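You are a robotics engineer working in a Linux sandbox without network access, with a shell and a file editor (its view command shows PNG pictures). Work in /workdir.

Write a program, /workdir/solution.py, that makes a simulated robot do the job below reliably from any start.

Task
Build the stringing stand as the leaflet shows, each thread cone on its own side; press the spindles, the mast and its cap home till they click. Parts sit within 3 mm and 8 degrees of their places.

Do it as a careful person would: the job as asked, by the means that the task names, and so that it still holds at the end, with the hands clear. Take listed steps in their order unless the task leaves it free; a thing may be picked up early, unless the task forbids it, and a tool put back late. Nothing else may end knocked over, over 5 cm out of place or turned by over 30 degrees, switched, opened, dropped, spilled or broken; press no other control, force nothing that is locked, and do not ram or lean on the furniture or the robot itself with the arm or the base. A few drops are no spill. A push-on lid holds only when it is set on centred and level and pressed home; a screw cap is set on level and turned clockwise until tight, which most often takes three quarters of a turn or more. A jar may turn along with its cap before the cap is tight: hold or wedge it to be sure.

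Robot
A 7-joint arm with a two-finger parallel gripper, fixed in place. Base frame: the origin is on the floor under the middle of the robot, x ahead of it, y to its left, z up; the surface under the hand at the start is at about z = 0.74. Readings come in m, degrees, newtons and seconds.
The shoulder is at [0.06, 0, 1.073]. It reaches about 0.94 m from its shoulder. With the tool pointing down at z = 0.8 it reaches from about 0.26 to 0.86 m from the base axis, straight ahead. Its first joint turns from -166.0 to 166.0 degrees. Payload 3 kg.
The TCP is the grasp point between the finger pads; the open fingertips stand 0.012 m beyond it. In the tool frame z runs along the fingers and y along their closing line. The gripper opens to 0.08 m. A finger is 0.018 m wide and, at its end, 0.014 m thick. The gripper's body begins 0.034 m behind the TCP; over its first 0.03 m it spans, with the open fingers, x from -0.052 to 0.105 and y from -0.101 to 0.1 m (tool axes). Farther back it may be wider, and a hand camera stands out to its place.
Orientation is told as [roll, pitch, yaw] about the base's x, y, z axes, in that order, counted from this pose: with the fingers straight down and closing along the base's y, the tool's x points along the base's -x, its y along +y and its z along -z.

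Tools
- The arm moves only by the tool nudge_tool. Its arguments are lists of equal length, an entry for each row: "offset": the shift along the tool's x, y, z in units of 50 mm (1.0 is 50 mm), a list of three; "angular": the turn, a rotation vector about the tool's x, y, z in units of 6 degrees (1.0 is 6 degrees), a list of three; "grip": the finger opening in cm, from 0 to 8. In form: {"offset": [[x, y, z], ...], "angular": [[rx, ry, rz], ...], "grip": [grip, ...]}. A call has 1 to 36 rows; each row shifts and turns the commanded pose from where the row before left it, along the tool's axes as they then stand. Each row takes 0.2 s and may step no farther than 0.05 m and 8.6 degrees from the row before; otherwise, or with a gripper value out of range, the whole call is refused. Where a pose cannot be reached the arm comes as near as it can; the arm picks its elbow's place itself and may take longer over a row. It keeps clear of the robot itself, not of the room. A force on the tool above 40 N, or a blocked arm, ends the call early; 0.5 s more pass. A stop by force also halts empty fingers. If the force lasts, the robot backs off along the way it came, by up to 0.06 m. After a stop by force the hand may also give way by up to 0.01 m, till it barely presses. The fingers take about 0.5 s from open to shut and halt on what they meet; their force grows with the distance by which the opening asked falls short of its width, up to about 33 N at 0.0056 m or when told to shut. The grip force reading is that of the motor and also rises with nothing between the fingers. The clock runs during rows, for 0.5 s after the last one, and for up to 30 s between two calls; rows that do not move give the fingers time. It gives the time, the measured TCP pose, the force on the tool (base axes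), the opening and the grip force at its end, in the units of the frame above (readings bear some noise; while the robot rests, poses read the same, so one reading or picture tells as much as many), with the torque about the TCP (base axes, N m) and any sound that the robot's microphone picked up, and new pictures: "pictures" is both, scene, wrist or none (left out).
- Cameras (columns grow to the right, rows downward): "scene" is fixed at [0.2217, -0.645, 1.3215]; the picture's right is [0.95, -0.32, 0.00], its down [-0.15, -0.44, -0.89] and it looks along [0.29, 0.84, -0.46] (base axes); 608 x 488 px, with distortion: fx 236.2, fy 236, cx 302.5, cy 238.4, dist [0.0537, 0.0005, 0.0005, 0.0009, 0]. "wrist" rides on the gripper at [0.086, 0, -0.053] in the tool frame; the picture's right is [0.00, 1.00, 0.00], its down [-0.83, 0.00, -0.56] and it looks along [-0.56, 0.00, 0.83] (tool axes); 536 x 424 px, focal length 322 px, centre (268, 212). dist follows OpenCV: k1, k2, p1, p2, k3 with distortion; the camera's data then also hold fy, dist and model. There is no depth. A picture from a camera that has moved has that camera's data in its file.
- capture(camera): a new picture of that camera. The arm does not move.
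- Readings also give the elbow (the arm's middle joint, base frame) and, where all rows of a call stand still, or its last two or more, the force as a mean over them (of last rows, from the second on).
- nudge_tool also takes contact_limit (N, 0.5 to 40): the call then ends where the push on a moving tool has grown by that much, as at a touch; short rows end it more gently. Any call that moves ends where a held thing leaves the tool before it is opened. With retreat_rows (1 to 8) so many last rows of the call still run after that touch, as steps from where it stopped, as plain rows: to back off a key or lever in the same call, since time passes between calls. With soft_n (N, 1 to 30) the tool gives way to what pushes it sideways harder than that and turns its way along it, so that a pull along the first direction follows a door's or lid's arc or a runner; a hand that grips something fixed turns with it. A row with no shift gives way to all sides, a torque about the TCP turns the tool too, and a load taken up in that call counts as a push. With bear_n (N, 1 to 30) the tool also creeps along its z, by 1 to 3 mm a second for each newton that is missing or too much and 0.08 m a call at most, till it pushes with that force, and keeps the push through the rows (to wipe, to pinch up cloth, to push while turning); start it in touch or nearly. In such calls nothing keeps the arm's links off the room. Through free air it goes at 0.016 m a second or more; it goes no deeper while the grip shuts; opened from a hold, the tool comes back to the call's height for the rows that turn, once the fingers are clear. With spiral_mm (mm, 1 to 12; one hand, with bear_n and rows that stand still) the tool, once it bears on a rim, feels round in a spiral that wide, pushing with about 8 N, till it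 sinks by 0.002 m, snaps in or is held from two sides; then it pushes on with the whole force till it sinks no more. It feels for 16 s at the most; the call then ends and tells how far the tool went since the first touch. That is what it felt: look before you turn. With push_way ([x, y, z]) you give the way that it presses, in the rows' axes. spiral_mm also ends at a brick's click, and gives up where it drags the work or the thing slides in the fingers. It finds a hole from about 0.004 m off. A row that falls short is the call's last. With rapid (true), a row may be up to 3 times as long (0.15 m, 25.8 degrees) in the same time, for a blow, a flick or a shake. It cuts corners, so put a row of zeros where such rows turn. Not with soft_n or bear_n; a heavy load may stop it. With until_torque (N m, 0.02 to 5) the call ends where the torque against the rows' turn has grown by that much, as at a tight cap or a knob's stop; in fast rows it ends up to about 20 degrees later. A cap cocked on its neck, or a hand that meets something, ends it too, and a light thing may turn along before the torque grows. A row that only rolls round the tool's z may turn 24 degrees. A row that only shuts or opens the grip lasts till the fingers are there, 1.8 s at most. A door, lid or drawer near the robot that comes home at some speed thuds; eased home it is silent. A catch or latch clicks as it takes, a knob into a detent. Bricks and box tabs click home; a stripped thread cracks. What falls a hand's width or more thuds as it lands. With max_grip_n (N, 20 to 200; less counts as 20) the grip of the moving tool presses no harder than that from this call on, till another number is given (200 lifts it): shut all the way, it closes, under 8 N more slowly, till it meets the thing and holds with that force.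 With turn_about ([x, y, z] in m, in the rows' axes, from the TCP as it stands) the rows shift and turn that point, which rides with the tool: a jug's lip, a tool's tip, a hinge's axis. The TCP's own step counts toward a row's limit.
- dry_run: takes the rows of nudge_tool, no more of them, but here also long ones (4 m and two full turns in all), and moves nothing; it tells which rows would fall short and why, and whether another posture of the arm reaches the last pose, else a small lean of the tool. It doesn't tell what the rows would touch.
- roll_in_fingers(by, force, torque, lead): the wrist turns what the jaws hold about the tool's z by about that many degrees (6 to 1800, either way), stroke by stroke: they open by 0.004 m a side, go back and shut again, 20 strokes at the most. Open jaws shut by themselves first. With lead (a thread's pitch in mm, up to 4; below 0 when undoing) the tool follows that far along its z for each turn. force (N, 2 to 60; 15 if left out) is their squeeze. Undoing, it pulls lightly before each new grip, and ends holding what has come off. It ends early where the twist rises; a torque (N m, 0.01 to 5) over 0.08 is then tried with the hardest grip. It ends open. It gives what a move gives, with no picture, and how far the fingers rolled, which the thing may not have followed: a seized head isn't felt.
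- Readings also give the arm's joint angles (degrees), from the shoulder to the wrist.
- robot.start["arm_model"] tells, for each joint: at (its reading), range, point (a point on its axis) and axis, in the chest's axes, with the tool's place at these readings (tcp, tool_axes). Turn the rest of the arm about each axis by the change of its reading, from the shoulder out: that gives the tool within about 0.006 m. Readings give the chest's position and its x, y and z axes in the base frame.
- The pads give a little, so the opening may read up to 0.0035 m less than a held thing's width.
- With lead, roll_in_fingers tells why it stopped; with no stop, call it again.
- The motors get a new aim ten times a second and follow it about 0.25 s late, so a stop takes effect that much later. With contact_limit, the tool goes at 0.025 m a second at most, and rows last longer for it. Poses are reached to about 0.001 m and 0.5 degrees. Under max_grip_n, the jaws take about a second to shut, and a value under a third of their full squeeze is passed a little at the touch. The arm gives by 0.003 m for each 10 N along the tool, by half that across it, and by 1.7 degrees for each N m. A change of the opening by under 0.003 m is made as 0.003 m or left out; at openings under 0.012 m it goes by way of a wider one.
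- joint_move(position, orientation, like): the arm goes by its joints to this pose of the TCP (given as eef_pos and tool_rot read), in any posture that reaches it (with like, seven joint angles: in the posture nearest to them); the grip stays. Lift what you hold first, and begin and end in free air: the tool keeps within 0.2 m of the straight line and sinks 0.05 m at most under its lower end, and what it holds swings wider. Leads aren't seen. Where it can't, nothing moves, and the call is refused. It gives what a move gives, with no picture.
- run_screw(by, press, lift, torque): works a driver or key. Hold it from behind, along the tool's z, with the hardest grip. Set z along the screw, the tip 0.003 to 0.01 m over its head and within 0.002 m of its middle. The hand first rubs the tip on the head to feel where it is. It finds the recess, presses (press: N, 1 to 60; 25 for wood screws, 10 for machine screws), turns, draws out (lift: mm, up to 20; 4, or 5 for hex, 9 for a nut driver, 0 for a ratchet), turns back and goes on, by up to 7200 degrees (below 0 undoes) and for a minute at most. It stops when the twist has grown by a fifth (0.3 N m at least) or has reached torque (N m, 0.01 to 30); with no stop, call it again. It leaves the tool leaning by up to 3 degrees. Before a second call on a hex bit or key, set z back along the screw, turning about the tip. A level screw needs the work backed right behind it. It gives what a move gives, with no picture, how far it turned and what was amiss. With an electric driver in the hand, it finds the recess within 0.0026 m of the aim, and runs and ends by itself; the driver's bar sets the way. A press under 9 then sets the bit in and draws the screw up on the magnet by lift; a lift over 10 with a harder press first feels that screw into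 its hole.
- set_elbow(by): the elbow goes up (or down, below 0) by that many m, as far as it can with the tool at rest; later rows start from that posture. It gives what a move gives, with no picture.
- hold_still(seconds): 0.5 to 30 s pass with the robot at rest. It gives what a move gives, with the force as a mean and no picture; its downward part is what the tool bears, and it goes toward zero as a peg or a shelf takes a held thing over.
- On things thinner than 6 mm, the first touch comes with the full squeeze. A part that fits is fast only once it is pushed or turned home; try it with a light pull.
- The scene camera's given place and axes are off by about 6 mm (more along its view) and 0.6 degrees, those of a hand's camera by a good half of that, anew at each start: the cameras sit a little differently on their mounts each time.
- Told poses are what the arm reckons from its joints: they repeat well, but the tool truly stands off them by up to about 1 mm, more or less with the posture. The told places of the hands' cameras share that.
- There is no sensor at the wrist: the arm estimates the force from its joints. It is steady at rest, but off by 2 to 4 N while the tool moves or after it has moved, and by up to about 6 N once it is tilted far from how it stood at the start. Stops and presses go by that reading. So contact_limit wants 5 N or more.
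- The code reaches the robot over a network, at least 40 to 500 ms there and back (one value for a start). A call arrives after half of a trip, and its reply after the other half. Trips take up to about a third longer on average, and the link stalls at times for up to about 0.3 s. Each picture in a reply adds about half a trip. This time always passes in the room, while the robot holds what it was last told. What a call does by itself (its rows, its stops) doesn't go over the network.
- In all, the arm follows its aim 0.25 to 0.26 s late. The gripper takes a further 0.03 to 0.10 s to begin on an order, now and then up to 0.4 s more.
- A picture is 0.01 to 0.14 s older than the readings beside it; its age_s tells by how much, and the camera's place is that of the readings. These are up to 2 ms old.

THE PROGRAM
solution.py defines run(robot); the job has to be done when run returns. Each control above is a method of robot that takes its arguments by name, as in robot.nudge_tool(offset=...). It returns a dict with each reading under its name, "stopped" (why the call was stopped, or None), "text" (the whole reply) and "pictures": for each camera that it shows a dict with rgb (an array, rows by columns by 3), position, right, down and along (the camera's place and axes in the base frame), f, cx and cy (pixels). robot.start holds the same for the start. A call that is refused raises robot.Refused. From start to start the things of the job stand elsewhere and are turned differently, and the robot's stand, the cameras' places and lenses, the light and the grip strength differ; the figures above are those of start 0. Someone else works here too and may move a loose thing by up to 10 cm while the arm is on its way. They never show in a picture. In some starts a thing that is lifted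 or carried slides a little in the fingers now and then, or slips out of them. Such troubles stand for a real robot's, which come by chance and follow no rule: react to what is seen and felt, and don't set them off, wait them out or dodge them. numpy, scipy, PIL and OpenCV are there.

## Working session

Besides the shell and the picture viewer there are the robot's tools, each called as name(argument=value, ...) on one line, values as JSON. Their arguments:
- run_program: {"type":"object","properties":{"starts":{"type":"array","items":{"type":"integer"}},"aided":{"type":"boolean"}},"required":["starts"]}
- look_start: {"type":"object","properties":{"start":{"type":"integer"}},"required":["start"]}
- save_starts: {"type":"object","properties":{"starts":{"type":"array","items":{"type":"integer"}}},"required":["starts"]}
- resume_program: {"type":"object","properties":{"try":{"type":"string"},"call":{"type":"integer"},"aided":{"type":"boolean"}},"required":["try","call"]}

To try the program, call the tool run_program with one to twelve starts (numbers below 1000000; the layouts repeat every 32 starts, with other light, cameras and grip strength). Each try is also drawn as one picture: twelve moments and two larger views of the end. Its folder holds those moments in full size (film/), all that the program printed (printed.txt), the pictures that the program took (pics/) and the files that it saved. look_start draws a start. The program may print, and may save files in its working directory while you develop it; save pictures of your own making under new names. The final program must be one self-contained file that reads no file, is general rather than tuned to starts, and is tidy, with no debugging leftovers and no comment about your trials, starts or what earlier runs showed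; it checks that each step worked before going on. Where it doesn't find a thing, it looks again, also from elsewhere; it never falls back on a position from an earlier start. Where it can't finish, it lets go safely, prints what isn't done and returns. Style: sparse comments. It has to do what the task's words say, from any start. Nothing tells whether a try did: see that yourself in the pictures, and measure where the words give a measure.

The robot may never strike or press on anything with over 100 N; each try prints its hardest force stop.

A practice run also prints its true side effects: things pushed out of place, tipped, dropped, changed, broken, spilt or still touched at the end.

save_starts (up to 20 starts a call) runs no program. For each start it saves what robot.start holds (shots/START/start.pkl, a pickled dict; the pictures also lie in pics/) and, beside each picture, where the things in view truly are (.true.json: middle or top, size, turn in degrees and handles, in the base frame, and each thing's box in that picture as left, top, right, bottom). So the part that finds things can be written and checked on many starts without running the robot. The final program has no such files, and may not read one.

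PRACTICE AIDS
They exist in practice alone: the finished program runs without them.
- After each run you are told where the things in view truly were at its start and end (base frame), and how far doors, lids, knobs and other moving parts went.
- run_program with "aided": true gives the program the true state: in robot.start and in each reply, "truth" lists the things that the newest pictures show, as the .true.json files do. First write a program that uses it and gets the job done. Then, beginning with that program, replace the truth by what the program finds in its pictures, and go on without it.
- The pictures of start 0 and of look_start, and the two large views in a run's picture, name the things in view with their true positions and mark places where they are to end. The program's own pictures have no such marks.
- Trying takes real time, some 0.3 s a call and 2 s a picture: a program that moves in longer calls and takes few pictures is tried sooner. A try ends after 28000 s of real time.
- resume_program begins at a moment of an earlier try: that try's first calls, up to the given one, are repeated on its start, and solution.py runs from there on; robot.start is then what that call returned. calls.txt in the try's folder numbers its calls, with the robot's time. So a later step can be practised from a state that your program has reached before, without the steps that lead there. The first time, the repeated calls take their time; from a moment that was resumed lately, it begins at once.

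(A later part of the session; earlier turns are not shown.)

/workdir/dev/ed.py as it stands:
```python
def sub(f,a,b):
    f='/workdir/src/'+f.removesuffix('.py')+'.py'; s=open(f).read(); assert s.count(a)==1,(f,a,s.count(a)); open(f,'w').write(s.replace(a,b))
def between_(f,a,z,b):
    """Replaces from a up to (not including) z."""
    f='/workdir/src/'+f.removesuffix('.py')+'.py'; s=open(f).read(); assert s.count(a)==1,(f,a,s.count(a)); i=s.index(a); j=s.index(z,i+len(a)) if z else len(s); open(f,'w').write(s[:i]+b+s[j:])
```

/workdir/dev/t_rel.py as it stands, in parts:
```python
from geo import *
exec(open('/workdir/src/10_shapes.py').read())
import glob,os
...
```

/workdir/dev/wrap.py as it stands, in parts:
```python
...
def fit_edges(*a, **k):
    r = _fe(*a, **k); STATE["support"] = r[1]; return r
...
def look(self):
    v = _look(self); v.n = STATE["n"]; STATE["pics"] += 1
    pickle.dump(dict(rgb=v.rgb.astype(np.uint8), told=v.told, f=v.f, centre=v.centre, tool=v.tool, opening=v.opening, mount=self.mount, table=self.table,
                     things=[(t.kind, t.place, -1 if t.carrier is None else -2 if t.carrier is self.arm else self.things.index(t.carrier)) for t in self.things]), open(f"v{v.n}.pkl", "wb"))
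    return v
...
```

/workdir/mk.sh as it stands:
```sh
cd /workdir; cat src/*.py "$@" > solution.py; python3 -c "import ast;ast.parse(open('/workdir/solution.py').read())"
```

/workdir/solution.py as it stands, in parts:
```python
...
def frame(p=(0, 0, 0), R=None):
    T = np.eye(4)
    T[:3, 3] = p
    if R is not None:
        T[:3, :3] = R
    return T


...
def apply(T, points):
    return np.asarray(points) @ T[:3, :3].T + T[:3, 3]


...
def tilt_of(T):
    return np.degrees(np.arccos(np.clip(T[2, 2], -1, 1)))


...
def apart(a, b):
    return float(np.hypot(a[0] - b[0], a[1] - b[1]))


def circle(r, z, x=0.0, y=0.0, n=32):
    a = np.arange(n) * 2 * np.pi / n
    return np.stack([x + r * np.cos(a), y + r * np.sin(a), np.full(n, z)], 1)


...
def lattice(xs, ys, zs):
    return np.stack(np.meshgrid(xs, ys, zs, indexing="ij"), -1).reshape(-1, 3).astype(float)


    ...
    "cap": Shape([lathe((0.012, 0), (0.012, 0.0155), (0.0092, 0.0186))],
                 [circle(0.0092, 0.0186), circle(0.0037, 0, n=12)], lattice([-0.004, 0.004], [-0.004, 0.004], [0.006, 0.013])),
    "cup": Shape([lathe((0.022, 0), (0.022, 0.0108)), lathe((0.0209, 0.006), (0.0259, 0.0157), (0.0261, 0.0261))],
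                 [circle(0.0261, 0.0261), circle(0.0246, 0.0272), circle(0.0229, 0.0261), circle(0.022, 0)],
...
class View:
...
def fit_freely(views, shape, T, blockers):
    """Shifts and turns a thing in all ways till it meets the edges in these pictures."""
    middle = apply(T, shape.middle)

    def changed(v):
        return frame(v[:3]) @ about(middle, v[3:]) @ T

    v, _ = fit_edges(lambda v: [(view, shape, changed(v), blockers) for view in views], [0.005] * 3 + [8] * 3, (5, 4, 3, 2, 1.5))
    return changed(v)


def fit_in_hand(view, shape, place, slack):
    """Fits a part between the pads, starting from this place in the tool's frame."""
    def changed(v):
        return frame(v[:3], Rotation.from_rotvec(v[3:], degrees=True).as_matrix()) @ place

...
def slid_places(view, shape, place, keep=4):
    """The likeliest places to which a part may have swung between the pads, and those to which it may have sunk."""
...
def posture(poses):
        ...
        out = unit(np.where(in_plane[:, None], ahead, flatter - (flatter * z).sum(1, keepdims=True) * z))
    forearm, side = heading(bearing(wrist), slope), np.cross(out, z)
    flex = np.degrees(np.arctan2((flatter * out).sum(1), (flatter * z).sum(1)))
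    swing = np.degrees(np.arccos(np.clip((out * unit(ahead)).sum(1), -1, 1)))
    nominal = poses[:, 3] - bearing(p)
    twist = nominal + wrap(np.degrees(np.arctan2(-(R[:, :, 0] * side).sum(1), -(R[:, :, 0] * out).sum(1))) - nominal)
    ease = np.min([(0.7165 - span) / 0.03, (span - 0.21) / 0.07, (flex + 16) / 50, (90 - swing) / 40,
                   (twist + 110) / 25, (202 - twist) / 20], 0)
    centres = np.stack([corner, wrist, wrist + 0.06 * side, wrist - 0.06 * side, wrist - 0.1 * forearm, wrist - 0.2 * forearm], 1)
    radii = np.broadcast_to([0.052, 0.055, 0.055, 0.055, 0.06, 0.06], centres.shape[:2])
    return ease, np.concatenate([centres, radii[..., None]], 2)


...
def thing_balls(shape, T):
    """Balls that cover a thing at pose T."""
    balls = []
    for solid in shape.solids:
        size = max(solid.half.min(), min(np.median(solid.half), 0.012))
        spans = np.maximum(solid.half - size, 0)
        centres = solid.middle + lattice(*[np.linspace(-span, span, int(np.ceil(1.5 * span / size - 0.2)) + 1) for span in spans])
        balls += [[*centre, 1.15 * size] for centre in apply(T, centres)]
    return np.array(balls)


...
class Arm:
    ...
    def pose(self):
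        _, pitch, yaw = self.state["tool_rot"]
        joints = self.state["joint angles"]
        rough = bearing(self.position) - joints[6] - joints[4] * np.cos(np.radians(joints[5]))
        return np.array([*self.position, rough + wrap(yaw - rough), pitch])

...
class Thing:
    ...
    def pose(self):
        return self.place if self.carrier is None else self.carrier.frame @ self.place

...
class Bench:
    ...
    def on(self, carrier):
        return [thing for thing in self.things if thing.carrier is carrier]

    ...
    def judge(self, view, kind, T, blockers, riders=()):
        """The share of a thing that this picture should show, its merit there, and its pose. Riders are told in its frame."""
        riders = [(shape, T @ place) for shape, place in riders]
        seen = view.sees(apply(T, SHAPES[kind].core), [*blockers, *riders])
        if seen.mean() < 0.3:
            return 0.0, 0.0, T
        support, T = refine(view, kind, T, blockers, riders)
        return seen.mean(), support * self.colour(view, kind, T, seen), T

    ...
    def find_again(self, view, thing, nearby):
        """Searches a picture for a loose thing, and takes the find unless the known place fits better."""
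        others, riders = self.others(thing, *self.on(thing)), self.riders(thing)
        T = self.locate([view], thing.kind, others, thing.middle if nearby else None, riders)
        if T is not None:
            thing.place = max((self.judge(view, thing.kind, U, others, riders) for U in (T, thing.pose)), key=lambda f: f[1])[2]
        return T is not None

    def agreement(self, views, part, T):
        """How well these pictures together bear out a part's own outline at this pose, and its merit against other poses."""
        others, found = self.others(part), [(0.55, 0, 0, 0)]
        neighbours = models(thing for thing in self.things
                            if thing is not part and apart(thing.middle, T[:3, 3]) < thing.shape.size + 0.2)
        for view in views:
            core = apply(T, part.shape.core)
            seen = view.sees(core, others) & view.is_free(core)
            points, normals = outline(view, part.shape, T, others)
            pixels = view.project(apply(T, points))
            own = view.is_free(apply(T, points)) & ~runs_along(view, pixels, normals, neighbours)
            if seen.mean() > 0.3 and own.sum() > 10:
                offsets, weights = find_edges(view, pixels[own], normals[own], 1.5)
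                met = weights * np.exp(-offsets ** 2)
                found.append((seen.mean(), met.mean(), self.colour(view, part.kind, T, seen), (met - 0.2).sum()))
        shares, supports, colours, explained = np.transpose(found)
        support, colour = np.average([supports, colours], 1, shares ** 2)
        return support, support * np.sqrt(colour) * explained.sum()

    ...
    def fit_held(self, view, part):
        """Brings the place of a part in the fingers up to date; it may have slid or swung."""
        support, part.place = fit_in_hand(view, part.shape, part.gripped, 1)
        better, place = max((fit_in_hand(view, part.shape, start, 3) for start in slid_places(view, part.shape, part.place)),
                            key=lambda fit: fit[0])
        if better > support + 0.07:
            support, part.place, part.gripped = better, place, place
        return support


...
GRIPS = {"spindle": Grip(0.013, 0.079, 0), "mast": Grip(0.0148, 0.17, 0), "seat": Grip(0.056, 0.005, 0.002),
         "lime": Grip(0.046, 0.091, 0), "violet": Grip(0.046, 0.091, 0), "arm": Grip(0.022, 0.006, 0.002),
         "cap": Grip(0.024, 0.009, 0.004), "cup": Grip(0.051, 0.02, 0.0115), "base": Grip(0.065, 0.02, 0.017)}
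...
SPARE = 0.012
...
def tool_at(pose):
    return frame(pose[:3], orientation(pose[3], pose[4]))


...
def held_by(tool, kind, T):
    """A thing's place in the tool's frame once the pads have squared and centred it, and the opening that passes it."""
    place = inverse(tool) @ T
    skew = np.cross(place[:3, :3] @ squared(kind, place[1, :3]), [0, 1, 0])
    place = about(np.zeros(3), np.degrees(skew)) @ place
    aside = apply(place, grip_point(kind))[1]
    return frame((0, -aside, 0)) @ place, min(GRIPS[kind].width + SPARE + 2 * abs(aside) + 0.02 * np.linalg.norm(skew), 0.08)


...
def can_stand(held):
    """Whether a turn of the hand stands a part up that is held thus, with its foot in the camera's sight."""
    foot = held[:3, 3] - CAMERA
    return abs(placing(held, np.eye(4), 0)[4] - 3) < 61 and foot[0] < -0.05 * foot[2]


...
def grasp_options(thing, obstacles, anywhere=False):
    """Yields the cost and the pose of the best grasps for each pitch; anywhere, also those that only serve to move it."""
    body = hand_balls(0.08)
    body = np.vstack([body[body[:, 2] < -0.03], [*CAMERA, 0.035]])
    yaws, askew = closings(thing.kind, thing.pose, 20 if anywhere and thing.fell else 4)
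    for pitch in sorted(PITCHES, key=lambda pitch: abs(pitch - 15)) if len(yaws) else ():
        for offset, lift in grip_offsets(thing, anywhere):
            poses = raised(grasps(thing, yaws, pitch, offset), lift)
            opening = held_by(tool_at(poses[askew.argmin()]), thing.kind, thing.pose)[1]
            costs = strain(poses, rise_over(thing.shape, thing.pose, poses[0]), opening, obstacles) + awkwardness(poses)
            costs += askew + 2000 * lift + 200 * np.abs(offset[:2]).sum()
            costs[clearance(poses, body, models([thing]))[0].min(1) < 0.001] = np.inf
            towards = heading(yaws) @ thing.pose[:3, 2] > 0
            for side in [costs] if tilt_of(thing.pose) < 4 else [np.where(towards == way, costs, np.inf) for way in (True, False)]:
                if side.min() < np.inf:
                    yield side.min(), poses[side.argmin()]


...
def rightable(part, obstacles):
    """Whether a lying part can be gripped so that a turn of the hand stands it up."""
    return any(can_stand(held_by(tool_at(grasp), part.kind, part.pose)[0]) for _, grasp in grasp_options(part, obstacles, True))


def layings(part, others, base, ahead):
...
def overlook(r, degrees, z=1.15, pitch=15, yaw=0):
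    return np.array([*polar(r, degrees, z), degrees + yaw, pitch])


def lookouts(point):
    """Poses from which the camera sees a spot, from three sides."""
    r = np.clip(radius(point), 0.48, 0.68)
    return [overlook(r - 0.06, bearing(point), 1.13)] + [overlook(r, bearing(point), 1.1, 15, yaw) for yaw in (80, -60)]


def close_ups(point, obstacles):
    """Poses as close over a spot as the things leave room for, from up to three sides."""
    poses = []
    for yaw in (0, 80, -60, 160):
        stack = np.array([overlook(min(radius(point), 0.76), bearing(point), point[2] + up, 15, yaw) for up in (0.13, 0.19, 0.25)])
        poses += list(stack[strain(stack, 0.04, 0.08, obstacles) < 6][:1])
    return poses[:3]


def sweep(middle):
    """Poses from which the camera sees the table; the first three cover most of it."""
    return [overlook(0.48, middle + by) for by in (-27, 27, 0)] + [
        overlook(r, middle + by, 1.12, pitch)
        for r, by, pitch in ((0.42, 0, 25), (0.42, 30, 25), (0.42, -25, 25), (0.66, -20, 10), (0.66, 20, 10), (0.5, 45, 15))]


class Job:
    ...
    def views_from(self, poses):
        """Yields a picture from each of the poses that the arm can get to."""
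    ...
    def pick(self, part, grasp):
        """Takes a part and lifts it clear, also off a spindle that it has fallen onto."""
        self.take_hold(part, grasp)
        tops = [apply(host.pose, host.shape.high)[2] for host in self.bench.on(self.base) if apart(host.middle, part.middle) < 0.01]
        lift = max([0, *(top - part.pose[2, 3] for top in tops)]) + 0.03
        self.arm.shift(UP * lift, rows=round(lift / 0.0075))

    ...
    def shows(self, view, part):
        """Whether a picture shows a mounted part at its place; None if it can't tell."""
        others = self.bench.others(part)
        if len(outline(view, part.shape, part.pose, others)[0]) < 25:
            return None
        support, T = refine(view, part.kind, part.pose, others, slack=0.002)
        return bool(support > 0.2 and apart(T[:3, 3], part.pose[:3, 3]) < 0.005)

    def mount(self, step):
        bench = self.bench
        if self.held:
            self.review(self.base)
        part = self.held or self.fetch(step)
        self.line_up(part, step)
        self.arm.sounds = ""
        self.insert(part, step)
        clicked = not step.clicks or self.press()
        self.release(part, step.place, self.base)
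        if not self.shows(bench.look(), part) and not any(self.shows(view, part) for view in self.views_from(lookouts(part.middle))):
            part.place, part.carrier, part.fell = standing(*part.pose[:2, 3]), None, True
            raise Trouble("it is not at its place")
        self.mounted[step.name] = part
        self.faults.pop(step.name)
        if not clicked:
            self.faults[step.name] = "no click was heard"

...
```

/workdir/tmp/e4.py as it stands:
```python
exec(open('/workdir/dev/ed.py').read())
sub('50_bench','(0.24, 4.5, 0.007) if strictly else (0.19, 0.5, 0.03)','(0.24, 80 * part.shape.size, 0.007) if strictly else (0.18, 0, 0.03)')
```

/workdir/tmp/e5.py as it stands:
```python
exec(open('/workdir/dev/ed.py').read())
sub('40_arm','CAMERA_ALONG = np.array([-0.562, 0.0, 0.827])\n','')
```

```bash
cd /workdir && cat > tmp/e6.py <<'E'
exec(open('/workdir/dev/ed.py').read())
sub('10_shapes','[circle(0.0092, 0.0186), circle(0.0037, 0, n=12)], lattice(','[circle(0.0092, 0.0186), circle(0.0037, 0, n=12)],\n                 lattice(')
sub('30_find','''    v, _ = fit_edges(lambda v: [(view, shape, changed(v), blockers) for view in views], [0.005] * 3 + [8] * 3, (5, 4, 3, 2, 1.5))''',
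'''    v, _ = fit_edges(lambda v: [(view, shape, changed(v), blockers) for view in views],
                     [0.005] * 3 + [8] * 3, (5, 4, 3, 2, 1.5))''')
sub('40_arm','wrist - 0.06 * side, wrist - 0.1 * forearm','wrist - 0.06 * side,\n                        wrist - 0.1 * forearm')
sub('40_arm','''        centres = solid.middle + lattice(*[np.linspace(-span, span, int(np.ceil(1.5 * span / size - 0.2)) + 1) for span in spans])
''','''        counts = np.ceil(1.5 * spans / size - 0.2).astype(int) + 1
        centres = solid.middle + lattice(*map(np.linspace, -spans, spans, counts))
''')
sub('50_bench','''The share of a thing that this picture should show, its merit there, and its pose. Riders are told in its frame.''','''The share of a thing in sight, its merit in this picture, and its pose. Riders are told in its frame.''')
sub('50_bench','''            thing.place = max((self.judge(view, thing.kind, U, others, riders) for U in (T, thing.pose)), key=lambda f: f[1])[2]
''','''            fits = [self.judge(view, thing.kind, U, others, riders) for U in (T, thing.pose)]
            thing.place = max(fits, key=lambda fit: fit[1])[2]
''')
sub('50_bench','''How well these pictures together bear out a part's own outline at this pose, and its merit against other poses.''','''How well these pictures bear out a part's own outline at this pose, and its merit against other poses.''')
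sub('50_bench','''        better, place = max((fit_in_hand(view, part.shape, start, 3) for start in slid_places(view, part.shape, part.place)),
                            key=lambda fit: fit[0])
''','''        starts = slid_places(view, part.shape, part.place)
        better, place = max((fit_in_hand(view, part.shape, start, 3) for start in starts), key=lambda fit: fit[0])
''')
sub('60_plan','''    return frame((0, -aside, 0)) @ place, min(GRIPS[kind].width + SPARE + 2 * abs(aside) + 0.02 * np.linalg.norm(skew), 0.08)
''','''    opening = GRIPS[kind].width + SPARE + 2 * abs(aside) + 0.02 * np.linalg.norm(skew)
    return frame((0, -aside, 0)) @ place, min(opening, 0.08)
''')
sub('60_plan','''            for side in [costs] if tilt_of(thing.pose) < 4 else [np.where(towards == way, costs, np.inf) for way in (True, False)]:
''','''            sides = [np.where(towards == way, costs, np.inf) for way in (True, False)]
            for side in [costs] if tilt_of(thing.pose) < 4 else sides:
''')
sub('60_plan','''    return any(can_stand(held_by(tool_at(grasp), part.kind, part.pose)[0]) for _, grasp in grasp_options(part, obstacles, True))
''','''    return any(can_stand(held_by(tool_at(grasp), part.kind, part.pose)[0])
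               for _, grasp in grasp_options(part, obstacles, anywhere=True))
''')
sub('70_job','''point[2] + up, 15, yaw) for up in''','''point[2] + up, 15, yaw)
                          for up in''')
sub('70_job','''    return [overlook(0.48, middle + by) for by in (-27, 27, 0)] + [
        overlook(r, middle + by, 1.12, pitch)
        for r, by, pitch in ((0.42, 0, 25), (0.42, 30, 25), (0.42, -25, 25), (0.66, -20, 10), (0.66, 20, 10), (0.5, 45, 15))]
''','''    further = ((0.42, 0, 25), (0.42, 30, 25), (0.42, -25, 25), (0.66, -20, 10), (0.66, 20, 10), (0.5, 45, 15))
    return ([overlook(0.48, middle + by) for by in (-27, 27, 0)]
            + [overlook(r, middle + by, 1.12, pitch) for r, by, pitch in further])
''')
sub('70_job','''        tops = [apply(host.pose, host.shape.high)[2] for host in self.bench.on(self.base) if apart(host.middle, part.middle) < 0.01]
''','''        tops = [apply(host.pose, host.shape.high)[2]
                for host in self.bench.on(self.base) if apart(host.middle, part.middle) < 0.01]
''')
sub('70_job','''        if not self.shows(bench.look(), part) and not any(self.shows(view, part) for view in self.views_from(lookouts(part.middle))):
''','''        if not any(self.shows(view, part) for view in chain([bench.look()], self.views_from(lookouts(part.middle)))):
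''')
E
python3 tmp/e6.py; sh mk.sh; python3 - <<'E'
import numpy as np
new={}; exec(open('/workdir/solution.py').read(),new)
old={}; exec(''.join(open(f).read() for f in sorted(__import__('glob').glob('/workdir/tmp/src_028/*.py'))),old)
for k in new['SHAPES']:
    a,b=new['thing_balls'](new['SHAPES'][k],np.eye(4)),old['thing_balls'](old['SHAPES'][k],np.eye(4)); assert a.shape==b.shape and np.allclose(a,b),k
assert np.allclose(new['sweep'](10),old['sweep'](10)); print('same')
E
sh mk.sh dev/wrap.py
```

```text
same
```

run_program(starts=[140,141,142,143,144,145,146,147,148,149,150,151])

```text
start 140: the program ran to its end; ended at 517 s after 257 calls; force stops 0; side effects: none; picture: runs/030_start140/film.png
truly, at the start (base frame, m): stringing stand base middle [0.451, 0.238, 0.753], turned -140.0 degrees; cone seat middle [0.218, 0.482, 0.751], turned 145.0 degrees; lime thread cone middle [0.405, 0.459, 0.798], turned -69.0 degrees; cone seat middle [0.287, 0.584, 0.751], turned -118.0 degrees; violet thread cone middle [0.543, 0.535, 0.798], turned -124.0 degrees; thread guide arm middle [0.671, 0.192, 0.746], turned 165.0 degrees; small bead cup middle [0.389, 0.607, 0.753], turned -9.0 degrees; cone spindle middle [0.728, 0.297, 0.803], turned -13.0 degrees; cone spindle middle [0.782, 0.284, 0.803], turned -13.0 degrees; square mast middle [0.836, 0.272, 0.85], turned -13.0 degrees; mast cap middle [0.333, 0.401, 0.75], turned 146.0 degrees; spindle block middle [0.782, 0.284, 0.754], turned -13.0 degrees
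truly, at the end (base frame, m): stringing stand base middle [0.451, 0.238, 0.753], turned -140.0 degrees; lime thread cone middle [0.517, 0.268, 0.835], turned -92.0 degrees; violet thread cone middle [0.411, 0.178, 0.835], turned 179.0 degrees; thread guide arm middle [0.464, 0.223, 0.932], turned -140.0 degrees; small bead cup middle [0.428, 0.265, 0.761], turned -17.0 degrees; square mast middle [0.464, 0.223, 0.849], turned -140.0 degrees; mast cap middle [0.464, 0.223, 0.948], turned 113.0 degrees
The stand is built.
257 calls 60 pics 868s cpu 128s

start 141: the program ran to its end; ended at 953 s after 372 calls; force stops 0; side effects: none; picture: runs/030_start141/film.png
truly, at the start (base frame, m): stringing stand base middle [0.618, -0.029, 0.753], turned -157.0 degrees; cone seat middle [0.396, 0.015, 0.751], turned -161.0 degrees; lime thread cone middle [0.709, 0.154, 0.798], turned -68.0 degrees; cone seat middle [0.624, 0.269, 0.751], turned -55.0 degrees; violet thread cone middle [0.744, 0.365, 0.798], turned 77.0 degrees; thread guide arm middle [0.612, -0.257, 0.746], turned -86.0 degrees; small bead cup middle [0.467, 0.343, 0.753], turned -162.0 degrees; cone spindle middle [0.758, -0.194, 0.803], turned -95.0 degrees; cone spindle middle [0.754, -0.249, 0.803], turned -95.0 degrees; square mast middle [0.749, -0.304, 0.85], turned -95.0 degrees; mast cap middle [0.422, -0.177, 0.75], turned 7.0 degrees
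truly, at the end (base frame, m): stringing stand base middle [0.618, -0.029, 0.753], turned -157.0 degrees; cone seat middle [0.561, -0.075, 0.777], turned -179.0 degrees; lime thread cone middle [0.69, -0.02, 0.835], turned 43.0 degrees; cone seat middle [0.69, -0.02, 0.777], turned -94.0 degrees; violet thread cone middle [0.561, -0.074, 0.835], turned -43.0 degrees; thread guide arm middle [0.626, -0.047, 0.932], turned 24.0 degrees; small bead cup middle [0.604, 0.003, 0.761], turned 8.0 degrees; square mast middle [0.626, -0.047, 0.849], turned -157.0 degrees; mast cap middle [0.626, -0.047, 0.948], turned 40.0 degrees
#89 take_hold: it is not where it was
#120 travel: it slipped in the fingers
#166 take_hold: the grip missed
The stand is built.
372 calls 101 pics 1284s cpu 278s

start 142: the program ran to its end; ended at 495 s after 255 calls; force stops 0; side effects: none; picture: runs/030_start142/film.png
truly, at the start (base frame, m): stringing stand base middle [0.275, -0.398, 0.753], turned 61.0 degrees; cone seat middle [0.467, -0.199, 0.751], turned 68.0 degrees; lime thread cone middle [0.632, -0.445, 0.799], turned -131.0 degrees; cone seat middle [0.552, -0.301, 0.751], turned 57.0 degrees; violet thread cone middle [0.464, -0.584, 0.798], turned -83.0 degrees; thread guide arm middle [0.538, -0.495, 0.746], turned 119.0 degrees; small bead cup middle [0.742, -0.282, 0.753], turned -13.0 degrees; cone spindle middle [0.313, -0.685, 0.803], turned -147.0 degrees; cone spindle middle [0.267, -0.714, 0.803], turned -147.0 degrees; square mast middle [0.22, -0.744, 0.85], turned -147.0 degrees; mast cap middle [0.38, -0.554, 0.75], turned 141.0 degrees
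truly, at the end (base frame, m): stringing stand base middle [0.275, -0.398, 0.753], turned 61.0 degrees; lime thread cone middle [0.224, -0.451, 0.835], turned 161.0 degrees; violet thread cone middle [0.292, -0.329, 0.835], turned -137.0 degrees; thread guide arm middle [0.257, -0.388, 0.932], turned 61.0 degrees; small bead cup middle [0.306, -0.416, 0.761], turned -115.0 degrees; square mast middle [0.257, -0.389, 0.849], turned 151.0 degrees; mast cap middle [0.257, -0.389, 0.948], turned 36.0 degrees
The stand is built.
255 calls 58 pics 860s cpu 128s

start 143: the program ran to its end; ended at 577 s after 252 calls; force stops 0; side effects: none; picture: runs/030_start143/film.png
truly, at the start (base frame, m): stringing stand base middle [0.614, 0.005, 0.753], turned -84.0 degrees; cone seat middle [0.737, -0.149, 0.751], turned 3.0 degrees; lime thread cone middle [0.717, 0.374, 0.798], turned 5.0 degrees; cone seat middle [0.573, 0.324, 0.751], turned -131.0 degrees; violet thread cone middle [0.441, -0.018, 0.798], turned 160.0 degrees; thread guide arm middle [0.575, -0.289, 0.746], turned -78.0 degrees; small bead cup middle [0.435, 0.134, 0.753], turned -136.0 degrees; cone spindle middle [0.667, -0.25, 0.803], turned -89.0 degrees; cone spindle middle [0.669, -0.305, 0.803], turned -89.0 degrees; square mast middle [0.67, -0.36, 0.85], turned -89.0 degrees; mast cap middle [0.75, -0.259, 0.75], turned -137.0 degrees
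truly, at the end (base frame, m): stringing stand base middle [0.615, 0.005, 0.753], turned -84.0 degrees; cone seat middle [0.642, -0.063, 0.777], turned -9.0 degrees; lime thread cone middle [0.628, 0.077, 0.835], turned -82.0 degrees; cone seat middle [0.627, 0.076, 0.777], turned -144.0 degrees; violet thread cone middle [0.641, -0.062, 0.835], turned 126.0 degrees; thread guide arm middle [0.634, 0.007, 0.932], turned 96.0 degrees; small bead cup middle [0.58, 0.001, 0.761], turned 111.0 degrees; square mast middle [0.634, 0.007, 0.849], turned -84.0 degrees; mast cap middle [0.634, 0.007, 0.948], turned -62.0 degrees
The stand is built.
252 calls 58 pics 889s cpu 127s

start 144: the program ran to its end; ended at 523 s after 249 calls; force stops 0; side effects: none; picture: runs/030_start144/film.png
truly, at the start (base frame, m): stringing stand base middle [0.536, -0.103, 0.753], turned -44.0 degrees; cone seat middle [0.491, 0.314, 0.751], turned -23.0 degrees; lime thread cone middle [0.736, 0.224, 0.798], turned -90.0 degrees; cone seat middle [0.712, 0.117, 0.751], turned -110.0 degrees; violet thread cone middle [0.612, 0.192, 0.798], turned 72.0 degrees; thread guide arm middle [0.512, -0.366, 0.746], turned 160.0 degrees; small bead cup middle [0.733, 0.339, 0.753], turned -118.0 degrees; cone spindle middle [0.715, -0.288, 0.803], turned -69.0 degrees; cone spindle middle [0.734, -0.339, 0.803], turned -69.0 degrees; square mast middle [0.754, -0.391, 0.85], turned -69.0 degrees; mast cap middle [0.702, 0.008, 0.75], turned 6.0 degrees
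truly, at the end (base frame, m): stringing stand base middle [0.536, -0.103, 0.753], turned -44.0 degrees; cone seat middle [0.499, -0.04, 0.777], turned -71.0 degrees; lime thread cone middle [0.5, -0.04, 0.835], turned -126.0 degrees; cone seat middle [0.6, -0.137, 0.777], turned -63.0 degrees; violet thread cone middle [0.601, -0.137, 0.835], turned 38.0 degrees; thread guide arm middle [0.549, -0.089, 0.932], turned 136.0 degrees; small bead cup middle [0.511, -0.128, 0.761], turned -166.0 degrees; square mast middle [0.55, -0.088, 0.849], turned 136.0 degrees; mast cap middle [0.55, -0.088, 0.948], turned -53.0 degrees
The stand is built.
249 calls 60 pics 891s cpu 144s

start 145: the program ran to its end; ended at 528 s after 248 calls; force stops 0; side effects: none; picture: runs/030_start145/film.png
truly, at the start (base frame, m): stringing stand base middle [0.62, -0.1, 0.753], turned -90.0 degrees; cone seat middle [0.572, 0.304, 0.751], turned 99.0 degrees; lime thread cone middle [0.481, -0.012, 0.798], turned -14.0 degrees; cone seat middle [0.741, 0.08, 0.751], turned -38.0 degrees; violet thread cone middle [0.768, -0.126, 0.798], turned 144.0 degrees; thread guide arm middle [0.439, -0.386, 0.746], turned -80.0 degrees; small bead cup middle [0.662, 0.403, 0.753], turned -138.0 degrees; cone spindle middle [0.67, -0.283, 0.803], turned -112.0 degrees; cone spindle middle [0.649, -0.334, 0.803], turned -112.0 degrees; square mast middle [0.629, -0.385, 0.85], turned -112.0 degrees; mast cap middle [0.742, -0.205, 0.75], turned 4.0 degrees
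truly, at the end (base frame, m): stringing stand base middle [0.62, -0.1, 0.753], turned -90.0 degrees; cone seat middle [0.641, -0.03, 0.777], turned 65.0 degrees; lime thread cone middle [0.642, -0.029, 0.835], turned -15.0 degrees; violet thread cone middle [0.641, -0.17, 0.835], turned 89.0 degrees; thread guide arm middle [0.64, -0.1, 0.932], turned 90.0 degrees; small bead cup middle [0.585, -0.1, 0.761], turned 124.0 degrees; square mast middle [0.64, -0.1, 0.849], turned -90.0 degrees; mast cap middle [0.64, -0.1, 0.948], turned 59.0 degrees
The stand is built.
248 calls 58 pics 892s cpu 139s

start 146: the program ran to its end; ended at 512 s after 255 calls; force stops 0; side effects: none; picture: runs/030_start146/film.png
truly, at the start (base frame, m): stringing stand base middle [0.529, 0.348, 0.753], turned -129.0 degrees; cone seat middle [0.527, 0.642, 0.751], turned -155.0 degrees; lime thread cone middle [0.347, 0.609, 0.798], turned -130.0 degrees; cone seat middle [0.35, 0.793, 0.751], turned 148.0 degrees; violet thread cone middle [0.457, 0.547, 0.798], turned 59.0 degrees; thread guide arm middle [0.704, 0.177, 0.746], turned -76.0 degrees; small bead cup middle [0.208, 0.632, 0.753], turned -48.0 degrees; cone spindle middle [0.778, 0.346, 0.803], turned -62.0 degrees; cone spindle middle [0.803, 0.297, 0.803], turned -62.0 degrees; square mast middle [0.829, 0.248, 0.85], turned -62.0 degrees; mast cap middle [0.39, 0.366, 0.75], turned -147.0 degrees
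truly, at the end (base frame, m): stringing stand base middle [0.529, 0.348, 0.753], turned -129.0 degrees; lime thread cone middle [0.588, 0.39, 0.835], turned -170.0 degrees; violet thread cone middle [0.502, 0.282, 0.835], turned 37.0 degrees; thread guide arm middle [0.544, 0.335, 0.932], turned -129.0 degrees; small bead cup middle [0.502, 0.37, 0.761], turned -49.0 degrees; square mast middle [0.545, 0.335, 0.849], turned 142.0 degrees; mast cap middle [0.545, 0.335, 0.948], turned 164.0 degrees
The stand is built.
255 calls 58 pics 863s cpu 129s

start 147: the program ran to its end; ended at 953 s after 362 calls; force stops 0; side effects: none; picture: runs/030_start147/film.png
truly, at the start (base frame, m): stringing stand base middle [0.534, 0.289, 0.753], turned 46.0 degrees; cone seat middle [0.296, 0.687, 0.751], turned -16.0 degrees; lime thread cone middle [0.426, 0.383, 0.798], turned -9.0 degrees; cone seat middle [0.477, 0.541, 0.751], turned 56.0 degrees; violet thread cone middle [0.659, 0.471, 0.798], turned 110.0 degrees; thread guide arm middle [0.665, 0.03, 0.746], turned 94.0 degrees; small bead cup middle [0.534, 0.449, 0.753], turned 49.0 degrees; cone spindle middle [0.696, 0.255, 0.803], turned -46.0 degrees; cone spindle middle [0.734, 0.216, 0.803], turned -46.0 degrees; square mast middle [0.772, 0.176, 0.85], turned -46.0 degrees; mast cap middle [0.799, 0.3, 0.75], turned -22.0 degrees; spindle block middle [0.734, 0.216, 0.754], turned -46.0 degrees
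truly, at the end (base frame, m): stringing stand base middle [0.534, 0.289, 0.753], turned 46.0 degrees; lime thread cone middle [0.472, 0.251, 0.835], turned -10.0 degrees; cone seat middle [0.471, 0.252, 0.777], turned 35.0 degrees; violet thread cone middle [0.567, 0.353, 0.835], turned 29.0 degrees; thread guide arm middle [0.52, 0.303, 0.932], turned 46.0 degrees; small bead cup middle [0.56, 0.264, 0.761], turned -114.0 degrees; square mast middle [0.52, 0.303, 0.849], turned -44.0 degrees; mast cap middle [0.52, 0.303, 0.948], turned -178.0 degrees; spindle block middle [0.734, 0.216, 0.754], turned -46.0 degrees
#163 travel: it slipped in the fingers
#218 pick: it slipped in the fingers
The stand is built.
362 calls 87 pics 1639s cpu 537s

start 148: the program ran to its end; ended at 675 s after 283 calls; force stops 0; side effects: none; picture: runs/030_start148/film.png
truly, at the start (base frame, m): stringing stand base middle [0.396, 0.331, 0.753], turned -35.0 degrees; cone seat middle [0.535, 0.583, 0.751], turned 76.0 degrees; lime thread cone middle [0.408, 0.649, 0.798], turned -125.0 degrees; cone seat middle [0.389, 0.811, 0.751], turned 110.0 degrees; violet thread cone middle [0.629, 0.499, 0.798], turned -156.0 degrees; thread guide arm middle [0.68, 0.26, 0.746], turned -58.0 degrees; small bead cup middle [0.259, 0.503, 0.753], turned 164.0 degrees; cone spindle middle [0.669, 0.409, 0.803], turned -35.0 degrees; cone spindle middle [0.714, 0.377, 0.803], turned -35.0 degrees; square mast middle [0.759, 0.345, 0.85], turned -35.0 degrees; mast cap middle [0.797, 0.193, 0.75], turned -15.0 degrees
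truly, at the end (base frame, m): stringing stand base middle [0.396, 0.331, 0.753], turned -35.0 degrees; lime thread cone middle [0.351, 0.388, 0.835], turned 180.0 degrees; violet thread cone middle [0.467, 0.308, 0.835], turned 104.0 degrees; thread guide arm middle [0.408, 0.347, 0.932], turned 145.0 degrees; small bead cup middle [0.377, 0.303, 0.761], turned -16.0 degrees; square mast middle [0.408, 0.347, 0.849], turned -125.0 degrees; mast cap middle [0.408, 0.347, 0.948], turned 9.0 degrees
#99 travel: it slipped in the fingers
The stand is built.
283 calls 66 pics 1025s cpu 157s

start 149: the program ran to its end; ended at 493 s after 253 calls; force stops 0; side effects: none; picture: runs/030_start149/film.png
truly, at the start (base frame, m): stringing stand base middle [0.352, -0.43, 0.753], turned -140.0 degrees; cone seat middle [0.536, -0.372, 0.751], turned -39.0 degrees; lime thread cone middle [0.309, -0.149, 0.798], turned 19.0 degrees; cone seat middle [0.649, -0.2, 0.751], turned 106.0 degrees; violet thread cone middle [0.482, -0.485, 0.798], turned -113.0 degrees; thread guide arm middle [0.12, -0.555, 0.746], turned 48.0 degrees; small bead cup middle [0.561, -0.127, 0.753], turned -81.0 degrees; cone spindle middle [0.295, -0.643, 0.803], turned -158.0 degrees; cone spindle middle [0.244, -0.663, 0.803], turned -158.0 degrees; square mast middle [0.193, -0.683, 0.85], turned -158.0 degrees; mast cap middle [0.22, -0.354, 0.75], turned -46.0 degrees
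truly, at the end (base frame, m): stringing stand base middle [0.352, -0.43, 0.753], turned -140.0 degrees; lime thread cone middle [0.418, -0.4, 0.835], turned 40.0 degrees; violet thread cone middle [0.311, -0.491, 0.835], turned 178.0 degrees; thread guide arm middle [0.365, -0.446, 0.932], turned -139.0 degrees; small bead cup middle [0.329, -0.404, 0.761], turned 159.0 degrees; square mast middle [0.365, -0.446, 0.849], turned -139.0 degrees; mast cap middle [0.365, -0.446, 0.948], turned 49.0 degrees
#111 take_hold: it is not where it was
The stand is built.
253 calls 62 pics 876s cpu 137s

start 150: the program ran to its end; ended at 631 s after 298 calls; force stops 0; side effects: none; picture: runs/030_start150/film.png
truly, at the start (base frame, m): stringing stand base middle [0.438, -0.057, 0.753], turned -82.0 degrees; cone seat middle [0.59, 0.162, 0.751], turned 124.0 degrees; lime thread cone middle [0.622, 0.039, 0.798], turned 66.0 degrees; cone seat middle [0.407, 0.147, 0.751], turned 141.0 degrees; violet thread cone middle [0.785, 0.221, 0.798], turned 111.0 degrees; thread guide arm middle [0.56, -0.187, 0.746], turned -91.0 degrees; small bead cup middle [0.686, 0.263, 0.753], turned -77.0 degrees; cone spindle middle [0.659, -0.1, 0.803], turned -76.0 degrees; cone spindle middle [0.672, -0.153, 0.803], turned -76.0 degrees; square mast middle [0.685, -0.207, 0.85], turned -76.0 degrees; mast cap middle [0.619, -0.351, 0.75], turned -142.0 degrees; spindle block middle [0.672, -0.153, 0.754], turned -76.0 degrees
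truly, at the end (base frame, m): stringing stand base middle [0.454, -0.159, 0.753], turned -91.0 degrees; cone seat middle [0.475, -0.089, 0.777], turned 88.0 degrees; lime thread cone middle [0.475, -0.09, 0.835], turned 50.0 degrees; cone seat middle [0.473, -0.229, 0.777], turned 88.0 degrees; violet thread cone middle [0.473, -0.23, 0.835], turned -25.0 degrees; thread guide arm middle [0.474, -0.16, 0.932], turned -91.0 degrees; small bead cup middle [0.419, -0.159, 0.761], turned -171.0 degrees; square mast middle [0.474, -0.16, 0.849], turned -91.0 degrees; mast cap middle [0.474, -0.16, 0.948], turned 168.0 degrees; spindle block middle [0.672, -0.153, 0.754], turned -76.0 degrees
#19 take_hold: it is not where it was
The stand is built.
298 calls 71 pics 1057s cpu 195s

start 151: the program ran to its end; ended at 635 s after 300 calls; force stops 0; side effects: none; picture: runs/030_start151/film.png
truly, at the start (base frame, m): stringing stand base middle [0.658, -0.05, 0.753], turned -100.0 degrees; cone seat middle [0.487, 0.159, 0.751], turned 103.0 degrees; lime thread cone middle [0.576, 0.139, 0.798], turned 177.0 degrees; cone seat middle [0.448, 0.01, 0.751], turned 131.0 degrees; violet thread cone middle [0.486, 0.314, 0.798], turned -139.0 degrees; thread guide arm middle [0.442, -0.167, 0.746], turned -166.0 degrees; small bead cup middle [0.632, 0.333, 0.753], turned 29.0 degrees; cone spindle middle [0.639, -0.275, 0.803], turned -71.0 degrees; cone spindle middle [0.657, -0.327, 0.803], turned -71.0 degrees; square mast middle [0.675, -0.379, 0.85], turned -71.0 degrees; mast cap middle [0.834, -0.344, 0.75], turned -90.0 degrees; spindle block middle [0.657, -0.327, 0.754], turned -71.0 degrees
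truly, at the end (base frame, m): stringing stand base middle [0.658, -0.05, 0.753], turned -100.0 degrees; cone seat middle [0.666, -0.123, 0.777], turned 16.0 degrees; lime thread cone middle [0.691, 0.015, 0.835], turned 163.0 degrees; cone seat middle [0.69, 0.015, 0.777], turned 130.0 degrees; violet thread cone middle [0.666, -0.124, 0.835], turned -163.0 degrees; thread guide arm middle [0.678, -0.054, 0.932], turned -100.0 degrees; small bead cup middle [0.624, -0.044, 0.761], turned -85.0 degrees; square mast middle [0.678, -0.053, 0.849], turned -101.0 degrees; mast cap middle [0.678, -0.053, 0.948], turned -173.0 degrees
#191 travel: it slipped in the fingers
The stand is built.
300 calls 70 pics 1028s cpu 177s
```

```bash
cd /workdir && cp -r src tmp/src_030 && sh mk.sh && grep -n "open(\|pickle\|truth\|import " solution.py; grep -n "print(" solution.py; tail -18 solution.py; md5sum solution.py
```

```text
2:from collections import namedtuple
3:from contextlib import suppress
4:from functools import cached_property
5:from itertools import chain, groupby, product
7:import cv2
8:import numpy as np
9:from scipy.spatial import ConvexHull
10:from scipy.spatial.transform import Rotation
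1838:        print("Stopped:", trouble)
1841:        print(f"Not done: {name} ({fault})")
1843:        print("The stand is built.")
        if arm.pose[2] < 1.05:
            arm.move(raised(arm.pose, 1.05 - arm.pose[2]), step=0.02, contact_limit=10)


def run(robot):
    job = Job(robot)
    try:
        job.survey()
        for step in STEPS:
            job.carry_out(step)
        job.inspect()
    except (Trouble, robot.Refused) as trouble:
        print("Stopped:", trouble)
        job.stand_back()
    for name, fault in job.faults.items():
        print(f"Not done: {name} ({fault})")
    if not job.faults:
        print("The stand is built.")
e46c8c47a6b13004e78de9a3f38652be  solution.py
```

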